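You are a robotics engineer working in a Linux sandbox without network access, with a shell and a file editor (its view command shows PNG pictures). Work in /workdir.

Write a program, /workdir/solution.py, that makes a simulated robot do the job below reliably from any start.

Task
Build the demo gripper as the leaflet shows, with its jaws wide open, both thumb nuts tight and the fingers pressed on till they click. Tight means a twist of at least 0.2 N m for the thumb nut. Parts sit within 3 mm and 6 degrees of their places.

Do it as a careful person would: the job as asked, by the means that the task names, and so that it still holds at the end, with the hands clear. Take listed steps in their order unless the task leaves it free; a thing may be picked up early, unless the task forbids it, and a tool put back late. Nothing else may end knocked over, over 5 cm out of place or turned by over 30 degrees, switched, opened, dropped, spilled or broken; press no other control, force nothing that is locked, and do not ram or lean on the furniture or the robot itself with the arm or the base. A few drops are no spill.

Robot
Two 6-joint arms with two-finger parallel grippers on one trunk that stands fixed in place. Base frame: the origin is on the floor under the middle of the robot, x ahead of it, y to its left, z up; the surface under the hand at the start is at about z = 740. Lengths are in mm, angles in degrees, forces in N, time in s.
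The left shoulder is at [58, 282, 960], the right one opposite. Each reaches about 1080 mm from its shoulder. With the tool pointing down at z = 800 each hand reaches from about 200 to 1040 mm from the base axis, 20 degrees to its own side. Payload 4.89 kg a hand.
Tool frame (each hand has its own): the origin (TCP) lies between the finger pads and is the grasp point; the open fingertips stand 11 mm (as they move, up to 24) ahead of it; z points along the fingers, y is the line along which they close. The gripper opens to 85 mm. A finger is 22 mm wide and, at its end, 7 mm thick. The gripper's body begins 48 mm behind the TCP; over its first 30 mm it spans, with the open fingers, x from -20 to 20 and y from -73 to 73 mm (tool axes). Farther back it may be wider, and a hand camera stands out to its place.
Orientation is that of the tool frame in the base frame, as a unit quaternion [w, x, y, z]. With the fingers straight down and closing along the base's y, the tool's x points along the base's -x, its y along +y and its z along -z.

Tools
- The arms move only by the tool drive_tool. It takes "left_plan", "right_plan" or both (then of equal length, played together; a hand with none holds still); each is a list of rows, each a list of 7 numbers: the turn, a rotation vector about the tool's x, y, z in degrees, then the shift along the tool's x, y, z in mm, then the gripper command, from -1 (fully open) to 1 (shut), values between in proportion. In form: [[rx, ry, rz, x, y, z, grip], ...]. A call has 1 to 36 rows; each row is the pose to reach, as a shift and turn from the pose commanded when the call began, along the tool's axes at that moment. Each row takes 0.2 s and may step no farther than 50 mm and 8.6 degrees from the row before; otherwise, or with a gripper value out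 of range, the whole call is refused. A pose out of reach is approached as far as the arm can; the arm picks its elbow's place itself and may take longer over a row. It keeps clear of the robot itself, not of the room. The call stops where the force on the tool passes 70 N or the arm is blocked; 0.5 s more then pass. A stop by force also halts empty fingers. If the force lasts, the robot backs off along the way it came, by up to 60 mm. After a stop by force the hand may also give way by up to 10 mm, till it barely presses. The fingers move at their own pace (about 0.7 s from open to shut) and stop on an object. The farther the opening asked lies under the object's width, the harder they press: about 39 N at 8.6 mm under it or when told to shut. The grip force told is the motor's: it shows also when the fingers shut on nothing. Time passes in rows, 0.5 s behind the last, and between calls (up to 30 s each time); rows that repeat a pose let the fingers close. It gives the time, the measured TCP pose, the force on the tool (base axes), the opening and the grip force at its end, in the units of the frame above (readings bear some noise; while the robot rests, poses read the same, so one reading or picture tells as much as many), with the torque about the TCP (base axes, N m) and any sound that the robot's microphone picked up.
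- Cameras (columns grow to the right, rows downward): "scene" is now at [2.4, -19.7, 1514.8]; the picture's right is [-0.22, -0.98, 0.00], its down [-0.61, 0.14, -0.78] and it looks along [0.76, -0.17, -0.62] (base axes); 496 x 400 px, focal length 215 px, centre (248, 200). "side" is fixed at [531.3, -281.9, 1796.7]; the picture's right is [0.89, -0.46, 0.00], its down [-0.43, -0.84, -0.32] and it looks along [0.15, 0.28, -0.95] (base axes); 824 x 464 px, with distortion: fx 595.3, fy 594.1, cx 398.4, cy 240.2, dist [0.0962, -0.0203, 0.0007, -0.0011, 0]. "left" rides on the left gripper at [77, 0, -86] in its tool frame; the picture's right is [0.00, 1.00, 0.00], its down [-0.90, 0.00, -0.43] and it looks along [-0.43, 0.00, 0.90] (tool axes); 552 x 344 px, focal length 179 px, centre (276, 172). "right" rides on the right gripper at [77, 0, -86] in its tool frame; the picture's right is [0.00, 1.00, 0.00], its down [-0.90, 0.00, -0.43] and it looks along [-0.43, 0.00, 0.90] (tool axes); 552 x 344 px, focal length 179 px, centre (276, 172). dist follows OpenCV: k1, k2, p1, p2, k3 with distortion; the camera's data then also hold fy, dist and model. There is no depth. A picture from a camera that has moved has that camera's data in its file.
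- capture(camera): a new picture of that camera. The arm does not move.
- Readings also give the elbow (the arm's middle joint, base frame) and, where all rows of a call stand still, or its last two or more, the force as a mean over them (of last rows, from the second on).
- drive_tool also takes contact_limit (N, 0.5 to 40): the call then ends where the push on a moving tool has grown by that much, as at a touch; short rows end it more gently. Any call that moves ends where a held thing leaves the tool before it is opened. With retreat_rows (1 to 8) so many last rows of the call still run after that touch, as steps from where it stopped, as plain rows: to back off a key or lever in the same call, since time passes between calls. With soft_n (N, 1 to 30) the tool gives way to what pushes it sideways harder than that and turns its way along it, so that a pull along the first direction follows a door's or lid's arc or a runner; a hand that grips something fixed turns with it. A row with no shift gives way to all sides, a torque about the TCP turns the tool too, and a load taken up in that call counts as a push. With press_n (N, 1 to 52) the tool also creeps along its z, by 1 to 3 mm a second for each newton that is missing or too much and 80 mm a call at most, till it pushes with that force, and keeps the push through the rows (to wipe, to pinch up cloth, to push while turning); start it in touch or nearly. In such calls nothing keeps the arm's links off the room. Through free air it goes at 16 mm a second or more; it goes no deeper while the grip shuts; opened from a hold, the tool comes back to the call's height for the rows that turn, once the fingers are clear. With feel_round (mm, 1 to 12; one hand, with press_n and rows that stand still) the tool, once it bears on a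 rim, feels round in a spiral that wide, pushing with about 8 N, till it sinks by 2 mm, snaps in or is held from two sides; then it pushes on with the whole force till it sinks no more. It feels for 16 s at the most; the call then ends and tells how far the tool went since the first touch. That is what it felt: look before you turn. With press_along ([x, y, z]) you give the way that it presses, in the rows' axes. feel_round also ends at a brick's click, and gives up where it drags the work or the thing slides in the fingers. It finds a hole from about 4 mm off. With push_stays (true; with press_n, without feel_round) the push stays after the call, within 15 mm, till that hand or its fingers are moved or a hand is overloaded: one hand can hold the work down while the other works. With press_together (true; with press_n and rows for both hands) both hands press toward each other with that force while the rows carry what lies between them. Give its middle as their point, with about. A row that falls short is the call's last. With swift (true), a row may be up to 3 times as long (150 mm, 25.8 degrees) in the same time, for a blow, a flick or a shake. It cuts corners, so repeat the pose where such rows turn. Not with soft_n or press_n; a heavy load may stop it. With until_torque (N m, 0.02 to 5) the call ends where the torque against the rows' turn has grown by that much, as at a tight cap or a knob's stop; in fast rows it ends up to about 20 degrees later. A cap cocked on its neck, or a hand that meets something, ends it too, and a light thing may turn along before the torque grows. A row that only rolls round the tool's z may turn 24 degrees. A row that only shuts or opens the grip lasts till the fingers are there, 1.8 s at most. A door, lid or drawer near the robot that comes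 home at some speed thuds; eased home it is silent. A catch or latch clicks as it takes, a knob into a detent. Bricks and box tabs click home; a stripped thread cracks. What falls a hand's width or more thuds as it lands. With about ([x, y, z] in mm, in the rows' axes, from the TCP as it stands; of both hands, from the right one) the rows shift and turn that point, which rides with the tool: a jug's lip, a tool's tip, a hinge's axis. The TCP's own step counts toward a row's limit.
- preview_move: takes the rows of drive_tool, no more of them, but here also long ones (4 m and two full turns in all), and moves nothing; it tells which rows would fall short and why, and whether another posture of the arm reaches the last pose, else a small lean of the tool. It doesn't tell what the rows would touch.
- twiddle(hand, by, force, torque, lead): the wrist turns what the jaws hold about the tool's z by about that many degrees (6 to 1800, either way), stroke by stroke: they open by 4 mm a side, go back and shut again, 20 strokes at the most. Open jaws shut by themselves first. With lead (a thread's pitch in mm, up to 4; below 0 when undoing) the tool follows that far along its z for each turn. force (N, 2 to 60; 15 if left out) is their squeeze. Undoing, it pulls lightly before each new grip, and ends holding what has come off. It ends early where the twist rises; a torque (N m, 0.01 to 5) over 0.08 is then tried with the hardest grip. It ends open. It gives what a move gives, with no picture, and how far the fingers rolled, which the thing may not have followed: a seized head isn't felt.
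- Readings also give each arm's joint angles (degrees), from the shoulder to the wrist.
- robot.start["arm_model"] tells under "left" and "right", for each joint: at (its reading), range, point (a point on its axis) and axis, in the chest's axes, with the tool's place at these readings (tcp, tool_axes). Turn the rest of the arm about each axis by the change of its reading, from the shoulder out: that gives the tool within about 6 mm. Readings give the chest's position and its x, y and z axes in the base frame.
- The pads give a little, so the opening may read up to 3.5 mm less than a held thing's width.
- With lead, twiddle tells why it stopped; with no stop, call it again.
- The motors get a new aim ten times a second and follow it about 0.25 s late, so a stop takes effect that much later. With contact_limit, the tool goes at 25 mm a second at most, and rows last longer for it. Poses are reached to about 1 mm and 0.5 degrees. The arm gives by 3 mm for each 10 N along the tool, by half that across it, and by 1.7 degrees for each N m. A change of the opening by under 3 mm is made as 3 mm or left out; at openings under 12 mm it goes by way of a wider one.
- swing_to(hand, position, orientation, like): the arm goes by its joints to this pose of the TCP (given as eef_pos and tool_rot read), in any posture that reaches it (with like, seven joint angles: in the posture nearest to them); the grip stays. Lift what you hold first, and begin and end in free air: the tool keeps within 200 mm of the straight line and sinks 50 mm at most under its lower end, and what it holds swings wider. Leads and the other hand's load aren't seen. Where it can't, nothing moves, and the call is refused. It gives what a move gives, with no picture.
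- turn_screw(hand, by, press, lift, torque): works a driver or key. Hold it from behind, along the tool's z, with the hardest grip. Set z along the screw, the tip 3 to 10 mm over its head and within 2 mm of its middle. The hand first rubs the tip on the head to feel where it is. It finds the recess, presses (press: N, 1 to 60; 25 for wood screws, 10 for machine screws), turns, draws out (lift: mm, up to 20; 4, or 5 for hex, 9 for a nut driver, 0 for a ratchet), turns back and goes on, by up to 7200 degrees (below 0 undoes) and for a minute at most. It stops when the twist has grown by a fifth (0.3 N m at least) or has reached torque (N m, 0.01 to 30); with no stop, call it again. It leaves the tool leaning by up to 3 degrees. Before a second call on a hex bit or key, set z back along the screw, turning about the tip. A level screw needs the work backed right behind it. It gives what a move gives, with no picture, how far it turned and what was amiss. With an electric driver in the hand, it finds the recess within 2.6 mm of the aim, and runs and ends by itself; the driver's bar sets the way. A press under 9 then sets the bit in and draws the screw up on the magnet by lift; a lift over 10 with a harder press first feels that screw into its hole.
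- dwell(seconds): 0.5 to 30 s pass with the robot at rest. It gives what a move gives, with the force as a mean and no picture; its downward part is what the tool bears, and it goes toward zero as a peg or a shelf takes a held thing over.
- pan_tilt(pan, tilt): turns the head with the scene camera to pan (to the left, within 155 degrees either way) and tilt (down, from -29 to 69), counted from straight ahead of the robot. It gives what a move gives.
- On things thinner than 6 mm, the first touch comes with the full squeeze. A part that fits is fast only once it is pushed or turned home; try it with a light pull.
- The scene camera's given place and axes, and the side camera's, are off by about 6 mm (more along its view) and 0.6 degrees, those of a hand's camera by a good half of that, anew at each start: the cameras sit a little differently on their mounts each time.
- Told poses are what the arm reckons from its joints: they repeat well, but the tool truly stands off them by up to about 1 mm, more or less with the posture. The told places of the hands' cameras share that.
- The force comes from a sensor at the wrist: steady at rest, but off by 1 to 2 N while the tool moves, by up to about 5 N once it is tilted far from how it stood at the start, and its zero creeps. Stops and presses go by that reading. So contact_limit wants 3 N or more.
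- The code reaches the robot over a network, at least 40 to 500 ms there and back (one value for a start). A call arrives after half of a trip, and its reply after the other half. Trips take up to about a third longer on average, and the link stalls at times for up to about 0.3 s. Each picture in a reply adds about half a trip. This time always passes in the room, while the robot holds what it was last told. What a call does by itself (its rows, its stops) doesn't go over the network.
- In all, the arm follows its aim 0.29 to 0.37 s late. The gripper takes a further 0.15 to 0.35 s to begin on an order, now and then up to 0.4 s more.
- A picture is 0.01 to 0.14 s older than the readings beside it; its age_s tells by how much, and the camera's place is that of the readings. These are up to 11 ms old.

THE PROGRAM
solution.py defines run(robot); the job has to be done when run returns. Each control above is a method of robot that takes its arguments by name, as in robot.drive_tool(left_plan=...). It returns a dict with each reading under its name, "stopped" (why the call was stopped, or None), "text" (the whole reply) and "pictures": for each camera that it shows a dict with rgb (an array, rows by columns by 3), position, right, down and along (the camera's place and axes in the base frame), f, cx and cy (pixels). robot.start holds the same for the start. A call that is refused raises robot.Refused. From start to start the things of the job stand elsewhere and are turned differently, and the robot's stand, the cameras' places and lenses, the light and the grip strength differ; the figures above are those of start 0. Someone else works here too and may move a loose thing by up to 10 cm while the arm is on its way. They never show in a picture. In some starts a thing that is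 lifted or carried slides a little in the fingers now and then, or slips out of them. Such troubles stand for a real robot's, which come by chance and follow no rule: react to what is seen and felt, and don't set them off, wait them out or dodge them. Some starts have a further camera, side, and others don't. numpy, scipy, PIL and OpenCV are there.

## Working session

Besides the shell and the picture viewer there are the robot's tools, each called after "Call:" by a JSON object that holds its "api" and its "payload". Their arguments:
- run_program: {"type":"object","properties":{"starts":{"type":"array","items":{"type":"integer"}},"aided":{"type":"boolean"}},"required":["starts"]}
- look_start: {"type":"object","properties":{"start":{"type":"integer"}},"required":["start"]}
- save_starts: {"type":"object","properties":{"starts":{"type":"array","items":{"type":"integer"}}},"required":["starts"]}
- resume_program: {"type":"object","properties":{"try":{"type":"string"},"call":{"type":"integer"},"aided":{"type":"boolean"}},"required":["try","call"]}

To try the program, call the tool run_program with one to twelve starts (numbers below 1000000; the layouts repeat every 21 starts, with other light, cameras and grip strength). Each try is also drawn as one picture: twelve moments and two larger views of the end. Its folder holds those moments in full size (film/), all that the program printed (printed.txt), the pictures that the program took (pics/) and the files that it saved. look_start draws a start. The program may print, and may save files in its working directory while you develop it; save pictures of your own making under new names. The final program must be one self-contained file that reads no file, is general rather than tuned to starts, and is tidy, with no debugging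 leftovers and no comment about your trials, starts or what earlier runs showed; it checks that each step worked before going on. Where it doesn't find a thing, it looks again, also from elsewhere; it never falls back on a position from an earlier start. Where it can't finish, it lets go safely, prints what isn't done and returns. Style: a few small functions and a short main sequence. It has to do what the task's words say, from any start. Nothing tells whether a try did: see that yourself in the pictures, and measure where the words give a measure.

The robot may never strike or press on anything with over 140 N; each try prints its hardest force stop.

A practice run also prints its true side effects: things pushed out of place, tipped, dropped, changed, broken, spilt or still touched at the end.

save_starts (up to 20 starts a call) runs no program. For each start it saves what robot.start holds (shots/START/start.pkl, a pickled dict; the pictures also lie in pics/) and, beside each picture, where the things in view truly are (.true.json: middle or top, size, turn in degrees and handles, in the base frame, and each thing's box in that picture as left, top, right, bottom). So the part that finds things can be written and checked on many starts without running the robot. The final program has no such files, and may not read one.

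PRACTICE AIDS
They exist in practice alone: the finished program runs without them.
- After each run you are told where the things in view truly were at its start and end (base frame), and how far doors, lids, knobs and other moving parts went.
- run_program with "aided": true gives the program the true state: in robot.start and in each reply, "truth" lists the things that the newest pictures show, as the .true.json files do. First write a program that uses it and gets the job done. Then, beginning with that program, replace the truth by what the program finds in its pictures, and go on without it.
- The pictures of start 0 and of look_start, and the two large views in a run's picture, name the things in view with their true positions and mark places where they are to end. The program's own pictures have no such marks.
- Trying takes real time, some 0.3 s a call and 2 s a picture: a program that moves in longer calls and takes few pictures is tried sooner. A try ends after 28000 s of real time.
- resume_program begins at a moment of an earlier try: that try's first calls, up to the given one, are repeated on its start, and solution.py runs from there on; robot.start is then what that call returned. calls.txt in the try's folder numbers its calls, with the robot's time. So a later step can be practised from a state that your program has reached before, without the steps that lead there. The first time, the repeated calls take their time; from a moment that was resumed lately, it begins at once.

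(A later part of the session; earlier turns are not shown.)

```bash
cd /workdir && ls && wc -l src/*.py && cat src/a_geo.py src/b_vis.py
```

```text
base.py
c1.py
c2.py
c3.py
crop.py
e1.pkl
e1.py
e2.py
ed.py
ex1.py
ex2.py
ex3.py
ex4.py
g.py
g1.py
ld.py
lg.sh
lib0.py
lst.py
m1.py
m2.py
m3.py
m4.py
m5.py
mL.pkl
mL2.pkl
mL3.pkl
mR3.pkl
meas.py
mk.sh
mont.py
nuts.py
nuts2.py
nuts3.py
p1.py
p2.py
p3.py
pics
q1.py
q2.py
q3.py
runs
s1.py
shapes0.py
shots
solution.py
src
src_v1
start0
sv.py
t1.py
up.py
v
vis.py
x0.py
x1.py
x2.py
x3.py
  253 src/a_geo.py
  160 src/b_vis.py
  237 src/c_find.py
  124 src/d_hand.py
  249 src/e_bench.py
  408 src/f_job.py
   31 src/y_drop.py
  107 src/z_dev.py
 1569 total
"""Builds the demo gripper: bush, pinion, two racks, cover, two thumb nuts, two fingers.

Every part has a small solid model whose edges are fitted to the pictures of the
hand cameras. Poses are 4x4 matrices; lengths are in mm and angles in degrees.
"""
from collections import namedtuple
from copy import copy
from functools import cached_property, lru_cache
from itertools import product

import cv2
import numpy as np
from scipy.ndimage import maximum_filter1d
from scipy.spatial import ConvexHull, KDTree
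from scipy.spatial.transform import Rotation

TABLE = 740.0
inv = np.linalg.inv


# ---------------------------------------------------------------- geometry

def unit(v):
    v = np.asarray(v, float)
    return v / np.maximum(np.linalg.norm(v, axis=-1, keepdims=True), 1e-12)


def wrap(angle, period=360.0):
    return (angle + period / 2) % period - period / 2


def nudge(d):
    """The pose given by a shift d[:3] and a rotation vector d[3:]."""
    T = np.eye(4)
    T[:3, :3] = cv2.Rodrigues(np.radians(np.asarray(d[3:], float)))[0]
    T[:3, 3] = d[:3]
    return T


def pose(at=(0, 0, 0), yaw=0.0, pitch=0.0, roll=0.0):
    return nudge([*at, 0, 0, yaw]) @ nudge([0, 0, 0, 0, pitch, 0]) @ nudge([0, 0, 0, roll, 0, 0])


def shift(x=0.0, y=0.0, z=0.0):
    T = np.eye(4)
    T[:3, 3] = x, y, z
    return T


def up(T, by):
    return shift(z=by) @ T


def turn_of(T):
    return Rotation.from_matrix(T[:3, :3]).as_rotvec(degrees=True)


def yaw_of(T):
    return np.degrees(np.arctan2(T[..., 1, 0] - T[..., 0, 1], T[..., 0, 0] + T[..., 1, 1]))


def tilt_of(T):
    return np.degrees(np.arccos(np.clip(T[..., 2, 2], -1, 1)))


def apply(T, points):
    return np.asarray(points, float) @ T[:3, :3].T + T[:3, 3]


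def apart(A, B):
    """Distance of two poses along the table."""
    return np.linalg.norm(A[:2, 3] - B[:2, 3])


DOWN = pose(pitch=180)
MOUNT = pose((76.7, 0, -86.3), yaw=90, roll=-25.5)


class Prism:
    """A convex solid, or the rim of a hole, between two outlines.

    edges names what is looked for in pictures: the lower rim, the upper rim, the sides.
    """

    def __init__(self, low, z0, z1, high=None, edges='lus', hole=False, frame=np.eye(4)):
        self.recipe, self.frame, n = (low, z0, z1, high, edges, hole), frame, len(low)
        a = apply(frame, np.c_[low, np.full(n, z0)])
        b = apply(frame, np.c_[low if high is None else high, np.full(n, z1)])
        a2, b2 = np.roll(a, -1, 0), np.roll(b, -1, 0)
        sides, flat = unit(np.cross(b2 - a, b - a2)), np.zeros((n, 3))
        self.normals = np.vstack([sides, -frame[:3, 2], frame[:3, 2]])
        self.offsets = (self.normals * np.vstack([a, a[0], b[0]])).sum(1)
        self.corners, self.hole = np.vstack([a, b]), hole
        rims = {'l': (a, a2, flat, flat), 'u': (b, b2, flat, flat),
                's': (a, b, sides, np.roll(sides, 1, 0)) if n > 12 else (a, b, flat, flat)}
        self.edges = [rims[k] for k in edges]

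    def moved(self, T):
        return Prism(*self.recipe, T @ self.frame)

    def holds(self, points):
        return (points @ self.normals.T < self.offsets).all(-1)

    def hides(self, points, eye):
        h0 = points @ self.normals.T - self.offsets + 0.12
        h1 = eye @ self.normals.T - self.offsets + 0.12
        t = h0 / np.where(h0 == h1, 1e-9, h0 - h1)
        enter = np.where(h0 > 0, np.where(h1 > 0, 2, t), 0).max(1)
        return enter < np.where((h0 <= 0) & (h1 > 0), t, 1).min(1)


def box(x0, x1, y0, y1, z0, z1, **options):
    return Prism([(x0, y0), (x1, y0), (x1, y1), (x0, y1)], z0, z1, **options)


def disc(r, z0, z1, y=0.0, **options):
    a = np.radians(np.arange(7.5, 360, 15))
    return Prism(np.c_[r * np.cos(a), y + r * np.sin(a)], z0, z1, **options)


class Shape:
    """A union of prisms, with sample points along its edges."""

    def __init__(self, prisms, step=1.5):
        self.prisms, self.solids = prisms, [p for p in prisms if not p.hole]
        self.corners = np.vstack([p.corners for p in self.solids])
        self.middle = (self.corners.min(0) + self.corners.max(0)) / 2
        self.radius = np.linalg.norm(self.corners - self.middle, axis=1).max()
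        samples = [self.sample(p, *rim, step) for p in prisms for rim in p.edges]
        if samples:
            self.points, self.along, self.face1, self.face2 = map(np.vstack, zip(*samples))

    def sample(self, prism, a, b, face1, face2, step):
        """Points along the edges a-b, without those on seams or inside the union."""
        count = np.maximum(1, np.round(np.linalg.norm(b - a, axis=1) / step)).astype(int)
        k = np.repeat(np.arange(len(a)), count)
        t = np.concatenate([(np.arange(c) + 0.5) / c for c in count])
        points, along = a[k] + (b - a)[k] * t[:, None], unit(b - a)[k]
        u = unit(np.cross(along, (0.31, 0.53, 0.79)))
        angle = np.radians(np.arange(0, 360, 10))[:, None, None]
        ring = points + 0.2 * (np.cos(angle) * u + np.sin(angle) * np.cross(along, u))
        full = np.any([s.holds(ring) for s in self.solids], 0).mean(0)
        keep = prism.hole | (full < prism.holds(ring).mean(0) + 0.02) | ((abs(full - 0.5) > 0.04) & (full < 0.9))
        return points[keep], along[keep], face1[k][keep], face2[k][keep]

    def hides(self, points, eye):
        hidden = np.zeros(len(points), bool)
        rays = unit(points - eye)
        near = np.linalg.norm(np.cross(rays, self.middle - eye), axis=1) < self.radius
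        if near.any():
            hidden[near] = np.any([s.hides(points[near], eye) for s in self.solids], 0)
        return hidden

    def filling(self, step):
        """The points of a grid that lie within the shape."""
        low, high = self.corners.min(0), self.corners.max(0)
        grid = np.mgrid[tuple(slice(a + step / 2, b, step) for a, b in zip(low, high))].reshape(3, -1).T
        return grid[np.any([s.holds(grid) for s in self.solids], 0)]

    @cached_property
    def cloud(self):
        return np.vstack([self.points, self.corners, self.filling(5)])

    def gap(self, T, points):
        """The least distance from the shape at T to any of these points; below zero, one is within it."""
        local = apply(inv(T), points)
        return min((s.normals @ local.T - s.offsets[:, None]).max(0).min(initial=99) for s in self.solids)

    def lowest(self, T):
        return (T[..., 2, :3] @ self.corners.T).min(-1) + T[..., 2, 3]

    def seen_from(self, eye):
        to = eye - self.points
        i = np.flatnonzero((self.face1 * to).sum(1) * (self.face2 * to).sum(1) <= 0)
        return i[~self.hides(self.points[i], eye)]


# ---------------------------------------------------------------- the parts

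def body_shape():
    prisms = [box(-75, 75, -50, 50, 0, 8), box(-63.6, 63.6, -28.7, 28.7, 18, 45),
              box(-18.4, 18.4, -14.5, 14.5, 45, 47, edges='u'), disc(3, 47, 58.3)]
    for half in pose(), pose(yaw=180):
        prisms += [box(-63.6, 63.6, 23.3, 28.7, 45, 50.1, frame=half),
                   box(58.6, 63.6, -23.3, 23.3, 45, 59.5, frame=half),
                   box(-9.6, 9.6, 29.1, 44.5, 27, 59.7, frame=half),
                   disc(2.95, 59.7, 78.2, 37.1, frame=half)]
    return Shape(prisms, 2)


def bush_shape():
    return Shape([disc(9, 0, 1.8, edges='u'), disc(5.95, 1.8, 11.2),
                  disc(3.2, 0, 12, edges='u', hole=True)])


def pinion_shape():
    tooth = [(9.4, -1.6), (14, -0.55), (14, 0.55), (9.4, 1.6)]
    return Shape([disc(9.8, 0, 9.6, edges='u'), disc(6.25, 0, 9.6, edges='u', hole=True)]
                 + [Prism(tooth, 0, 9.2, edges='u', frame=pose(yaw=30 * i)) for i in range(12)])


def rack_shape():
    post = np.array([(-6, -6), (6, -6), (6, 3), (3, 6), (-6, 6)])
    tooth = [(-2.4, -14.5), (2.4, -14.5), (0.73, -10), (-0.73, -10)]
    return Shape([box(-8.85, 59.05, -22.75, -14.5, 0, 14.9), box(-8.85, 8.9, -14.5, 8.85, 0, 14.9),
                  Prism(post, 14.9, 35.3, edges='ls'), Prism(post, 35.3, 37, post * 0.82, edges='lu')]
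                 + [Prism(tooth, 0, 14.9, edges='u', frame=shift(14.45 + 2 * np.pi * i)) for i in range(7)])


def cover_shape():
    prisms = [box(-64, 64, -28.9, 28.9, 0, 4.8), disc(11, 4.8, 19.8)]
    for half in pose(), pose(yaw=180):
        prisms += [box(-9.85, 9.85, 28.9, 45, 0, 4.8, frame=half),
                   box(22, 56.25, -6.75, 6.75, 0, 4.8, edges='u', hole=True, frame=half),
                   disc(3.4, 0, 4.8, 37.1, edges='u', hole=True, frame=half)]
    return Shape(prisms, 2)


def nut_shape():
    return Shape([disc(12.5, 5, 15), disc(7, 0, 5, edges=''), disc(3.45, 0, 15, edges='u', hole=True)])


def finger_shape():
    def outline(x0, x1, y, c=1.55):
        return [(x0 + c, -y), (x1 - c, -y), (x1, c - y), (x1, y - c), (x1 - c, y), (x0 + c, y), (x0, y - c), (x0, c - y)]
    foot = outline(-11, 11, 11)
    return Shape([Prism(foot, 0, 24, edges='ls'), Prism(foot, 24, 62, outline(2, 11.1, 9)),
                  box(10, 13.9, -7.7, 7.7, 34.4, 60.4)])


def fingertip(width):
    """How far the robot's fingertips stand ahead of the TCP at this opening."""
    return 11 + 0.97 * (np.sqrt(57 ** 2 - (width / 2 - 5.4) ** 2) - 43.2)


def jaws_shape(width, edges=''):
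    """The robot's own finger pads and the links behind them, in the tool frame."""
    tip, y = fingertip(width), width / 2 + 0.4
    pad = [(-10.8, tip - 37.3), (10.8, tip - 37.3), (10.8, tip - 3.4), (7.4, tip), (-7.4, tip), (-10.8, tip - 3.4)]
    prisms = []
    for half in pose(), pose(yaw=180):
        prisms += [Prism(pad, y, y + 6.6, edges=edges, frame=half @ pose(roll=90)),
                   box(-8, 8, y + 6.7, y + 13, tip - 37, tip - 2, edges='', frame=half),
                   box(-20, 20, y + 1, 75, -90, tip - 52, edges='', frame=half),
                   box(-14, 14, y + 6.7, y + 36, tip - 52, tip - 36, edges='', frame=half)]
    return Shape(prisms + [box(-20, 20, -75, 75, -90, -48, edges='')])


@lru_cache(None)
def hand_shape(width):
    """The jaws with all that stands behind them: the gripper's base, the wrist and the camera."""
    return Shape(jaws_shape(width).prisms + [box(-45, 45, -73, 73, -190, -80, edges=''),
                                             box(45, 100, -24, 24, -130, -78, edges='')])


# ---------------------------------------------------------------- fitting models to pictures

class View:
    """A picture of a hand camera, with the tool's pose and what the hand hides."""

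    def __init__(self, picture, hand):
        told = shift(*picture['position'] + hand.bias)
        told[:3, :3] = Rotation.from_matrix(np.c_[picture['right'], picture['down'], picture['along']]).as_matrix()
        self.hand, self.tool, self.width = hand, told @ inv(MOUNT), hand.width
        self.jaws = jaws_shape(hand.width)
        self.screens = [(self.jaws, self.tool)]
        self.f, self.centre = picture['f'], np.array([picture['cx'], picture['cy']]) - 0.5
        self.rgb = np.asarray(picture['rgb'], np.float32)
        self.size = np.array(self.rgb.shape[1::-1])
        soft = cv2.GaussianBlur(self.rgb, (0, 0), 0.6)
        self.slopes = [cv2.Scharr(soft, -1, *d, scale=1 / 32) for d in ((1, 0), (0, 1))]
        self.level = cv2.GaussianBlur(self.rgb.mean(2), (0, 0), 3) + 25

    @property
    def camera(self):
        return self.tool @ self.hand.mount

    def pixels(self, in_camera):
        return self.centre + self.f * in_camera[..., :2] / np.maximum(in_camera[..., 2:], 1)

    def inside(self, uv, margin=3):
        return ((uv > margin) & (uv < self.size - 1 - margin)).all(-1)

    def on_level(self, uv, z):
        """Where the rays through these pixels meet the height z."""
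        rays = np.concatenate([(uv - self.centre) / self.f, np.ones_like(uv[..., :1])], -1) @ self.camera[:3, :3].T
        eye = self.camera[:3, 3]
        return eye + rays * (z - eye[2]) / np.minimum(rays[..., 2:], -0.05)

    def silhouette(self, shape, T):
        mask, C = np.zeros(self.size[::-1], np.uint8), inv(self.camera) @ T
        for solid in shape.solids:
            uv = np.round(8 * self.pixels(apply(C, solid.corners))).astype(np.int32)
            cv2.fillConvexPoly(mask, cv2.convexHull(uv), 1, shift=3)
        return mask > 0

    def share_seen(self, shape, T):
        """The share of a shape that is within the picture and not behind the hand."""
        points = apply(T, shape.points[::5])
        hidden = self.jaws.hides(apply(inv(self.tool), points), self.hand.mount[:3, 3])
        return np.mean(self.inside(self.pixels(apply(inv(self.camera), points))) & ~hidden)

    @staticmethod
    def sample(image, uv, how=cv2.INTER_LINEAR):
        return cv2.remap(image, uv.astype(np.float32), None, how, borderMode=cv2.BORDER_REPLICATE)

    def outline(self, shape, C, screens=()):
        """The visible edge points of a shape at C (camera frame), their pixels and normals."""
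        i = shape.seen_from(inv(C)[:3, 3])
        points = apply(C, shape.points[i])
        uv = self.pixels(points)
        along = self.pixels(points + 0.1 * shape.along[i] @ C[:3, :3].T) - uv
        keep = self.inside(uv) & (np.linalg.norm(along, axis=1) > 2 / np.maximum(points[:, 2], 1))
        for screen, T in screens:
            S = inv(T) @ self.camera
            keep[keep] = ~screen.hides(apply(S, points[keep]), S[:3, 3])
        return shape.points[i][keep], uv[keep], unit(along[keep])[:, ::-1] * (1, -1)

    def edge_near(self, uv, normal, reach):
        """How far along each normal the likeliest edge lies, and how clear it is (0 to 1)."""
        if not len(uv):
            return np.zeros(0), np.zeros(0)
        s = np.arange(-reach - 0.5, reach + 0.51, 0.5)
        n = normal[:, None]
        line = uv[:, None] + s[:, None] * n
        g = sum(self.sample(slope, line + k * n[..., ::-1] * (1, -1), cv2.INTER_CUBIC) * n[..., axis, None]
                for axis, slope in enumerate(self.slopes) for k in (-0.8, 0, 0.8)) / 3
        g = np.sqrt((g ** 2).mean(2)) / self.sample(self.level, uv[:, None])
        peak = (g[:, 1:-1] >= g[:, :-2]) & (g[:, 1:-1] > g[:, 2:])
        worth = peak * np.sqrt(g[:, 1:-1]) * np.exp(-(s[1:-1] / reach) ** 2)
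        i, j = np.arange(len(uv)), worth.argmax(1) + 1
        a, b, c = g[i, j - 1], g[i, j], g[i, j + 1]
        clear = peak.any(1) * np.clip((b - 0.012) / 0.04, 0, 1)
        return np.where(clear > 0, s[j] + 0.25 * (a - c) / np.minimum(a - 2 * b + c, -1e-9), 0), clear


def align(scene, spread, reaches):
    """Finds the numbers x that lay the models on the pictures' edges.

    scene(x) lists (view, shape, pose in the camera frame, screens); spread tells how
    far each number is likely to be from zero. Returns x and the share of edges met.
    """
    spread = np.asarray(spread, float)
    free = np.flatnonzero(spread)
    x, score = np.zeros(len(spread)), 0.0
    for reach in reaches:
        marks = []
        for view, shape, C, screens in scene(x):
            points, uv, normal = view.outline(shape, C, screens)
            offset, clear = view.edge_near(uv, normal, reach)
            marks.append((points, uv + offset[:, None] * normal, normal, clear))
        clear = np.concatenate([m[3] for m in marks])
        if len(clear) < 8:
            return x, 0.0

        def errors(x):
            return np.concatenate([((view.pixels(apply(C, points)) - found) * normal).sum(1)
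                                   for (view, _, C, _), (points, found, normal, _) in zip(scene(x), marks)])
        e = r = errors(x)
        J = np.stack([(errors(x + 0.01 * np.eye(len(x))[k]) - e) / 0.01 for k in free], 1)
        prior = spread[free] ** -2
        for _ in range(6):
            w = clear / (1 + (r / (0.3 * reach)) ** 2)
            step = -np.linalg.solve(J.T @ (J * w[:, None]) + np.diag(prior), J.T @ (w * e) + prior * x[free])
            r = e + J @ step
        x[free] += step
        score = np.mean(clear * np.exp(-(r / 0.8) ** 2))
    return x, score


def fit(views, shape, T, spread, reaches=(4, 2.5, 1.5, 1.5), screens=(), pivot=None):
    """Refines the pose T of a shape; spread holds the likely shifts and turns in the pivot's axes."""
    if pivot is None:
        pivot = shift(*apply(T, shape.middle))
    after = inv(pivot) @ T
    sights = [(view, inv(view.camera) @ pivot, [*view.screens, *screens]) for view in views]
    x, score = align(lambda x: [(view, shape, before @ nudge(x) @ after, hiders) for view, before, hiders in sights],
                     spread, reaches)
    return pivot @ nudge(x) @ after, score


def match(views, shape, T, screens=()):
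    """The score of a shape just as it is posed."""
    return fit(views, shape, T, [0, 0, 0.01, 0, 0, 0], (1.5,), screens)[1]


def best_fit(views, shape, starts, spread, **options):
    """The best of the fits from several starts; the first start wins a near tie."""
    fits = [fit(views, shape, T, spread, **options) for T in starts]
    return max(fits, key=lambda found: found[1] + 0.03 * (found is fits[0]))


def mount_from_pads(view):
    """The camera's true mount, from where it sees the hand's own pads."""
    pads = jaws_shape(view.width, 'lus')

    def refined(first):
        d, score = align(lambda d: [(view, pads, inv(first @ nudge(d)), ())], [5, 5, 5, 0.2, 0.2, 0.2], (8, 5, 3, 2, 1.5))
        return score, first @ nudge(d)
    starts = product(range(-12, 13, 4), range(-12, 13, 4), range(-15, 16, 5))
    return max((refined(shift(*start) @ MOUNT) for start in starts), key=lambda found: found[0])[1]


def mount_from_views(views, shape, T):
    """Refines a camera's mount and the pose of a shape that it saw from several sides."""
    pads, first = jaws_shape(views[0].width, 'lus'), views[0].hand.mount

    def scene(x):
        C = inv(first @ nudge(x[:6]))
        return [item for view in views for item in (
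            (view, pads, C, ()), (view, shape, C @ inv(view.tool) @ T @ nudge(x[6:]), view.screens))]
    x, score = align(scene, [1, 1, 1, 0.3, 0.3, 0.3, 3, 3, 2, 0, 0, 2], (4, 3, 2, 1.5, 1.5))
    return first @ nudge(x[:6]), T @ nudge(x[6:]), score
```

```bash
cd /workdir && cat src/c_find.py src/d_hand.py
```

```text
# ---------------------------------------------------------------- the kinds of parts

class Kind:
    """A kind of part: its model, colours and symmetry, and the ways to lie and to be held.

    A pinch is a point between the pads, the line along which they close, the width
    there, and how far the fingertips go past the point. From a tilt of perch degrees
    the part settles upright by itself.
    """

    def __init__(self, name, shape, count, colours, period, pinches, perch=0):
        self.name, self.shape, self.count, self.colours = name, shape, count, colours
        self.period, self.pinches, self.round = period, pinches, period < 90
        self.symmetries = np.array([pose(yaw=a) for a in range(0, 360, max(period, 15))])
        self.perch = up(self.lying(-pose(pitch=-perch)[2, :3]), 3)

    def lying(self, down):
        """The pose in which the part touches z = 0 with this direction of its own pointing down."""
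        T = np.eye(4)
        T[:3, :3] = Rotation.align_vectors([(0, 0, -1)], [down])[0].as_matrix()
        return up(T, -self.shape.lowest(T))

    def turn_between(self, A, B):
        """By how much two poses differ in which side of the part is up."""
        if self.name == 'pinion':
            return abs(abs(wrap(tilt_of(A), 180)) - abs(wrap(tilt_of(B), 180)))
        return tilt_of(A @ self.symmetries @ inv(B)).min()

    def turns_needed(self, T):
        """How many quarter turns it takes to stand the part upright."""
        return int((self.turn_between(T, np.eye(4)) + 60) // 90)

    @cached_property
    def rests(self):
        """The poses in which the part stays on a table, upright first."""
        hull, centre = ConvexHull(self.shape.corners).equations, self.shape.filling(1.5).mean(0)
        rests = [np.eye(4)]
        for height, down in sorted(zip(-hull[:, 3] - hull[:, :3] @ centre, hull[:, :3]), key=lambda face: face[0]):
            spread = centre + height * down + 0.1 * height * np.cross(down, np.vstack([np.eye(3), -np.eye(3)]))
            if (spread @ hull[:, :3].T + hull[:, 3]).max() < 0.05:
                if all(self.turn_between(self.lying(down), rest) > 12 for rest in rests):
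                    rests.append(self.lying(down))
        return rests

    @cached_property
    def grasps(self):
        """For each pinch its width, the tool poses (part's frame) that touch nothing else of the part, and their costs."""
        groups = []
        for rank, (point, line, width, depth) in enumerate(self.pinches):
            poses, costs = [], []
            for lean, less, side in product(np.arange(0, 360, 7.5), (0, 1.5, 3), (0, 2, -2, 4, -4, 6, -6)):
                G = shift(*point) @ line @ pose(pitch=lean) @ shift(side, 0, depth - less - fingertip(width))
                if hand_shape(width + 1).gap(G, self.shape.cloud) > 0.4:
                    flips = [G] if self.round else [G, G @ pose(yaw=180)]
                    poses += [self.symmetries @ flip for flip in flips]
                    costs += [rank + 2 * less + 2 * abs(side)] * len(flips) * len(self.symmetries)
            groups.append((width, np.vstack(poses), np.array(costs)))
        return groups


ALONG_X, ALONG_Y, ALONG_Z = pose(yaw=90), np.eye(4), pose(roll=90)
BODY = Kind('body', body_shape(), 1, 'any', 180, [((28, 0, 36), ALONG_Y, 58, 10)])
BUSH = Kind('bush', bush_shape(), 1, 'warm grey', 1, [
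    ((0, 0, 7), ALONG_Y, 12, 4), ((0, 0, 9), ALONG_Y, 12, 3), ((0, 0, 1), ALONG_Y, 18, 6)], perch=20)
PINION = Kind('pinion', pinion_shape(), 1, 'grey', 30, [((0, 0, 5), pose(yaw=15), 27.3, 3)])
RACK = Kind('rack', rack_shape(), 2, 'grey', 360, [
    ((0, 0, 25), ALONG_X, 12, 6), ((0, 0, 25), ALONG_Y, 12, 6),
    ((0, -2, 9), ALONG_X, 18, 4), ((0, -14, 7.5), ALONG_Z, 15, 4), ((25, -17, 7.5), ALONG_Z, 15, 4)])
COVER = Kind('cover', cover_shape(), 1, 'blue', 180, [((0, 0, 12.5), pose(yaw=a), 22, 5.5) for a in (0, 90, 45, 135)]
             + [((30, 0, 2.4), ALONG_Y, 58, 10)], perch=67.5)
NUT = Kind('nut', nut_shape(), 2, 'grey', 1, [((0, 0, 10), ALONG_Y, 25, 3)])
FINGER = Kind('finger', finger_shape(), 2, 'warm', 360, [((0, 0, 16), ALONG_Y, 22, 6), ((0, 0, 14), ALONG_X, 22, 4)])
BLACK_PAD = Shape([box(11, 13.9, -7.7, 7.7, 34.4, 60.4)])
KINDS = BODY, BUSH, PINION, RACK, COVER, NUT, FINGER


class Thing:
    """A part as it was seen; quality tells how well its model met the picture (0 to 1)."""

    def __init__(self, kind, T, quality=1.0, shape=None):
        self.kind, self.shape, self.pose, self.quality = kind, shape or kind.shape, T, quality

    @property
    def middle(self):
        return apply(self.pose, self.shape.middle)

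    @property
    def cloud(self):
        return apply(self.pose, self.shape.cloud)

    def spread(self, shift_by, turn_by, tilt_by=0.0, rise_by=0.0):
        """The freedom to give it in a fit; a round part that stands has no turn to find."""
        plain = self.kind.period == 1 and tilt_of(self.pose) % 175 < 5
        return [shift_by, shift_by, rise_by, tilt_by, tilt_by, 0 if plain else turn_by]


# ---------------------------------------------------------------- finding the parts

def grow(mask, by):
    size = 2 * abs(by) + 1
    how = cv2.dilate if by > 0 else cv2.erode
    return how(mask.astype(np.uint8), cv2.getStructuringElement(cv2.MORPH_ELLIPSE, (size, size))) > 0


def patches(mask, least):
    """The connected patches of a mask that have at least so many pixels, largest first."""
    _, labels, stats, _ = cv2.connectedComponentsWithStats(mask.astype(np.uint8), connectivity=4)
    return [labels == i for i in np.argsort(-stats[:, 4]) if i and stats[i, 4] >= least]


def centre_of(mask):
    return np.argwhere(mask).mean(0)[::-1]


class Colours:
    """A picture sorted into bare mat, the parts' colours, and what cannot be told.

    Colours count relative to the mat's, which is the bluest plain colour on the table.
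    """

    def __init__(self, view):
        logs = np.log(cv2.GaussianBlur(view.rgb, (0, 0), 0.7) + 8)
        self.view, self.clear = view, ~grow(np.any([view.silhouette(*screen) for screen in view.screens], 0), 3)
        self.floor = view.on_level(np.dstack(np.indices(self.clear.shape)[::-1]), TABLE)[..., :2]
        smooth = self.clear & (np.sqrt((view.slopes[0] ** 2 + view.slopes[1] ** 2).mean(2)) < 0.035 * view.level)
        warm = logs[..., 0] - logs[..., 2]
        ahead = smooth & (abs(self.floor - (850, 0)) < (250, 600)).all(2) & (warm > -0.55)
        if ahead.sum() < 500:
            ahead = self.clear
        logs -= np.median(logs[ahead & (abs(warm - np.percentile(warm[ahead], 25, method='lower')) < 0.06)], 0)
        self.warm, self.red, self.light = logs[..., 0] - logs[..., 2], logs[..., 0] - logs[..., 1], logs.mean(2)
        self.taken = np.zeros_like(self.clear)
        self.mat = np.any([self.taken, *patches(smooth & (abs(self.warm) < 0.09) & (self.light > -1.1), 1200)], 0)
        field = np.zeros(self.clear.shape, np.uint8)
        if self.mat.any():
            cv2.fillConvexPoly(field, cv2.convexHull(cv2.findNonZero(self.mat.astype(np.uint8))), 1)
        self.known = grow(field, -2) & self.clear

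    def mask(self, colour):
        blue, warm = grow(grow(self.clear & (self.warm < -0.4), -1), 1), self.clear & (self.warm > 0.55)
        other = self.known & ~self.mat & ~self.taken
        if colour == 'grey':
            other &= ~grow(blue | warm, 2)
        return {'blue': blue, 'warm': warm}.get(colour, grow(grow(other, -2), 2)) & ~self.taken

    def take(self, thing):
        self.taken |= grow(self.view.silhouette(thing.shape, thing.pose), 3)

    def bare(self, thing):
        """The share of a thing's silhouette in which there is only mat."""
        mask = self.view.silhouette(thing.shape, thing.pose)
        return self.mat[mask].mean() if mask.any() else 0.0

    def is_near(self, point):
        eye = self.view.camera[:3, 3]
        return np.linalg.norm(point - eye) < 1.7 * (eye[2] - TABLE)

    def blobs(self, colour):
        """The well seen patches of a colour that are not printed on the leaflet, and how freely they lie in view."""
        for blob in patches(self.mask(colour), 12):
            ring = grow(blob, 6) & ~grow(blob, 3)
            free = (self.clear if colour in ('blue', 'warm') else self.known)[ring].mean() if ring.any() else 0
            near = self.is_near(self.view.on_level(centre_of(blob), TABLE))
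            if near and free > 0.4 and (grow(blob, 14) & self.mat).any():
                yield blob, free

    def suit(self, thing, mask):
        """How well the colours within a thing's silhouette suit its kind (0 to 1)."""
        if thing.kind is FINGER:
            facing = apply(inv(thing.pose), self.view.camera[:3, 3])[0] > 11
            pad, inner = self.view.silhouette(BLACK_PAD, thing.pose) & facing, grow(mask, -1) & self.clear
            return np.mean(((self.warm > 0.55) != pad)[inner]) ** 2 if inner.any() else 0.0
        ring = grow(mask, 8) & self.mat
        light = np.percentile(self.light[mask], 75) - (np.median(self.light[ring]) if ring.any() else 0)
        warm = np.percentile(self.warm[mask], 75)
        likely = {BUSH: warm > 0.4 and self.red[mask].mean() < 0.42,
                  PINION: light > -0.1 and warm < 0.45, NUT: light < 0 and warm < 0.3}
        return 1.0 if likely.get(thing.kind, True) else 0.3

    def rate(self, thing, blob):
        """How well a thing fills a blob, has the right colours and is in view (0 to 1)."""
        mask = self.view.silhouette(thing.shape, thing.pose)
        if not mask.any():
            return 0.0
        fill = (1 - self.mat[mask].mean()) ** 2 * grow(mask, 2)[blob].mean() ** 0.5
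        return fill * self.suit(thing, mask) * self.view.share_seen(thing.shape, thing.pose)


def guesses(colours, blob, model, level=TABLE):
    """A few things, turned unlike each other, whose silhouettes cover the blob and little of the mat."""
    view, shape, centre, area = colours.view, model.shape, centre_of(blob), blob.sum()
    weight, found = cv2.GaussianBlur(blob.astype(np.float32) - colours.mat, (0, 0), 1.5), []
    period = model.kind.period if tilt_of(model.pose) % 179 < 1 else 360
    for yaw in np.arange(0, period, 7.5 if period < 90 else 12):
        T = pose((0, 0, level), yaw) @ model.pose
        middle = apply(T, shape.middle)
        T[:3, 3] += view.on_level(centre, middle[2]) - middle
        mask = view.silhouette(shape, T)
        if 0.15 < mask.sum() / area < 4:
            x, y, w, h = cv2.boundingRect(mask.astype(np.uint8))
            slack = 3 + max(w, h) // 3
            window = cv2.getRectSubPix(weight, (w + 2 * slack, h + 2 * slack), (x + (w - 1) / 2, y + (h - 1) / 2))
            sums = cv2.matchTemplate(window, mask[y:y + h, x:x + w].astype(np.float32), cv2.TM_CCORR)
            _, best, _, at = cv2.minMaxLoc(sums)
            T[:3, 3] += view.on_level(centre + at - slack, middle[2]) - view.on_level(centre, middle[2])
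            found.append((best, yaw, T))
        elif not found:
            break
    kept = {}
    for _, yaw, T in sorted(found, key=lambda f: -f[0]):
        if len(kept) < 5 and all(abs(wrap(yaw - other)) > period / 18 for other in kept):
            kept[yaw] = Thing(model.kind, T, 0, shape)
    return list(kept.values())


def explain(sightings, models):
    """The thing that best explains a blob seen in one or more pictures; the models lie at the origin as it may lie."""
    tries = [thing for model in models for colours, blob in sightings for thing in guesses(colours, blob, model)]
    for thing in tries:
        thing.pose, score = fit([colours.view for colours, _ in sightings], thing.shape, thing.pose, thing.spread(4, 8))
        thing.quality = score * np.mean([colours.rate(thing, blob) for colours, blob in sightings])
    return max(tries, key=lambda thing: thing.quality, default=None)


def find(colours, models):
    """All things in a picture that are like these models."""
    things = []
    for colour in 'any', 'blue', 'warm', 'grey':
        for blob, free in colours.blobs(colour):
            thing = explain([(colours, blob)], [model for model in models if colour in model.kind.colours])
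            if thing and thing.quality * free > 0.25:
                thing.quality *= free
                colours.take(thing)
                things.append(thing)
    return things


# ---------------------------------------------------------------- the hands

class Setback(Exception):
    """A step went wrong; a fresh look and another try may mend it."""


class Hand:
    """One arm with its gripper and camera. Goals are tool poses in the base frame.

    load is the part that it holds, posed in the tool frame, and job the move that it was taken for.
    """

    def __init__(self, robot, side):
        self.robot, self.side, self.sign = robot, side, 1 if side == 'left' else -1
        self.root = np.array([60, 420 * self.sign, 960])
        self.park = pose((520, 560 * self.sign, 1000)) @ DOWN
        self.mount, self.bias, self.offset, self.grip = MOUNT, np.zeros(3), np.zeros(3), -1.0
        self.load, self.job, self.held_width, self.heard = None, None, 0, ''
        self.read(robot.start)

    def read(self, reply):
        w, x, y, z = reply[self.side + '_tool_rot']
        self.told = reply[self.side + '_eef_pos'] + self.bias
        self.tool = shift(*self.told + self.offset)
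        self.tool[:3, :3] = Rotation.from_quat([x, y, z, w]).as_matrix()
        self.width, self.torque = reply[self.side + '_grip_width'], reply[self.side + '_torque'][2]
        self.heard += str(reply.get('heard', ''))
        return reply['stopped']

    def look(self):
        view = View(self.robot.capture(camera=self.side)['pictures'][self.side], self)
        self.offset = 0.7 * self.offset + 0.3 * (view.tool[:3, 3] - self.told)
        self.tool = view.tool
        return view

    def wrist(self, T):
        """The arm's heading, its first wrist joint's place and the second one's axis for a tool pose (or a stack)."""
        axis = T[..., :3, 2]
        w = T[..., :3, 3] - 242 * axis - self.root
        heading = np.arctan2(w[..., 1], w[..., 0]) + self.sign * np.arcsin(134 / np.hypot(w[..., 0], w[..., 1]))
        across = np.stack([-np.sin(heading), np.cos(heading), 0 * heading], -1)
        outward = unit(np.cross(axis, across))
        return np.degrees(heading), self.root + w - 100 * outward + 134 * self.sign * across, outward

    def slack(self, T):
        """How much more the arm could stretch at a tool pose; below zero it is out of reach."""
        return 817 - np.linalg.norm(self.wrist(T)[1] - self.root, axis=-1)

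    def twist(self, T):
        """The angle of the last joint at a tool pose."""
        outward = self.wrist(T)[2]
        return np.degrees(np.arctan2(-(T[..., :3, 1] * outward).sum(-1), -(T[..., :3, 0] * outward).sum(-1)))

    def between(self, A, B, step):
        """Poses from A to B that wind the wrist the way it can go, slower at both ends."""
        yaws = [self.wrist(T)[0] + self.twist(T) for T in (A, B)]
        lean = turn_of(inv(pose(yaw=-yaws[0]) @ A) @ pose(yaw=-yaws[1]) @ B)
        way = B[:3, 3] - A[:3, 3]
        size = max(np.linalg.norm(way) / step, (abs(yaws[1] - yaws[0]) + np.linalg.norm(lean)) / 8)
        pace = np.ones(max(1, int(np.ceil(size))))
        if size > 1.5 and step > 5:
            pace = np.r_[0.4, pace, 0.5, 0.15]
        poses = []
        for t in np.cumsum(pace) / pace.sum():
            T = pose(yaw=t * (yaws[1] - yaws[0])) @ A @ nudge([0, 0, 0, *t * lean])
            T[:3, 3] = A[:3, 3] + t * way
            poses.append(T)
        return poses

    def drive(self, poses, start=None, **options):
        back = inv(self.tool if start is None else start)
        rows = [[*map(float, turn_of(back @ T)), *map(float, (back @ T)[:3, 3]), float(self.grip)] for T in poses]
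        return self.read(self.robot.drive_tool(**{self.side + '_plan': rows}, **options))

    def move(self, *goals, step=40, **options):
        """Goes through the goals in straight lines. Returns why it was stopped, or None."""
        poses = [T for A, B in zip((self.tool, *goals), goals) for T in self.between(A, B, step)]
        start = self.tool
        while poses:
            wide = [np.linalg.norm(turn_of(inv(start) @ T)) > 160 for T in poses[:36]] + [True]
            chunk, poses = poses[:wide.index(True)], poses[wide.index(True):]
            if stopped := self.drive(chunk, start, **options):
                return stopped
            start = chunk[-1]
        return None

    def aim_jaws(self, width):
        """Sets the opening that the jaws take during the next move."""
        self.grip = float(np.clip(1 - width / 42.5, -1, 1))

    def open(self, width):
        self.aim_jaws(width)
        self.drive([self.tool])

    def shut(self, width=0):
        self.aim_jaws(width)
        self.drive([self.tool] * 2)

    def lookout(self, point, turn=0):
        """A pose from which to look down at a point, leaning back as far as the reach asks for."""
        heading = self.wrist(shift(*point) @ DOWN)[0]
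        poses = [pose(point, heading, -lean) @ pose(yaw=turn) @ DOWN @ shift(z=-115) for lean in range(0, 50, 10)]
        return next((T for T in poses if min(self.slack(T), self.slack(up(T, 50))) > 10), poses[-1])

    def refit_load(self, view):
        """Follows the held part if it has sunk or swung between the pads, and screens it in the view.

        Returns whether it is still held much as it was taken. One picture cannot tell
        how far off a small part is, so that is only free to sink and swing.
        """
        load, pinch = self.load, view.tool @ shift(z=fingertip(self.width) - 5)
        T = view.tool @ load.pose
        starts = [up(pinch @ pose(pitch=swing) @ inv(pinch) @ T, -sunk)
                  for sunk in range(0, int(load.shape.radius), 3) for swing in (0, -9, 9)]
        spread = [0, 0, 2, 0, 3, 0] if load.kind.round else [1, 0.3, 2, 0.3, 4, 1]
        found, score = best_fit([view], load.shape, starts, spread, pivot=pinch)
        if score > match([view], load.shape, T) + 0.12:
            load.pose = inv(view.tool) @ found
        view.screens.append((load.shape, view.tool @ load.pose))
        slide = self.job.grasp @ load.pose
        return (score > 0.3 and abs(self.width - self.held_width) < 1.5
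                and tilt_of(slide) < 12 and np.linalg.norm(slide[:3, 3]) < 10)
```

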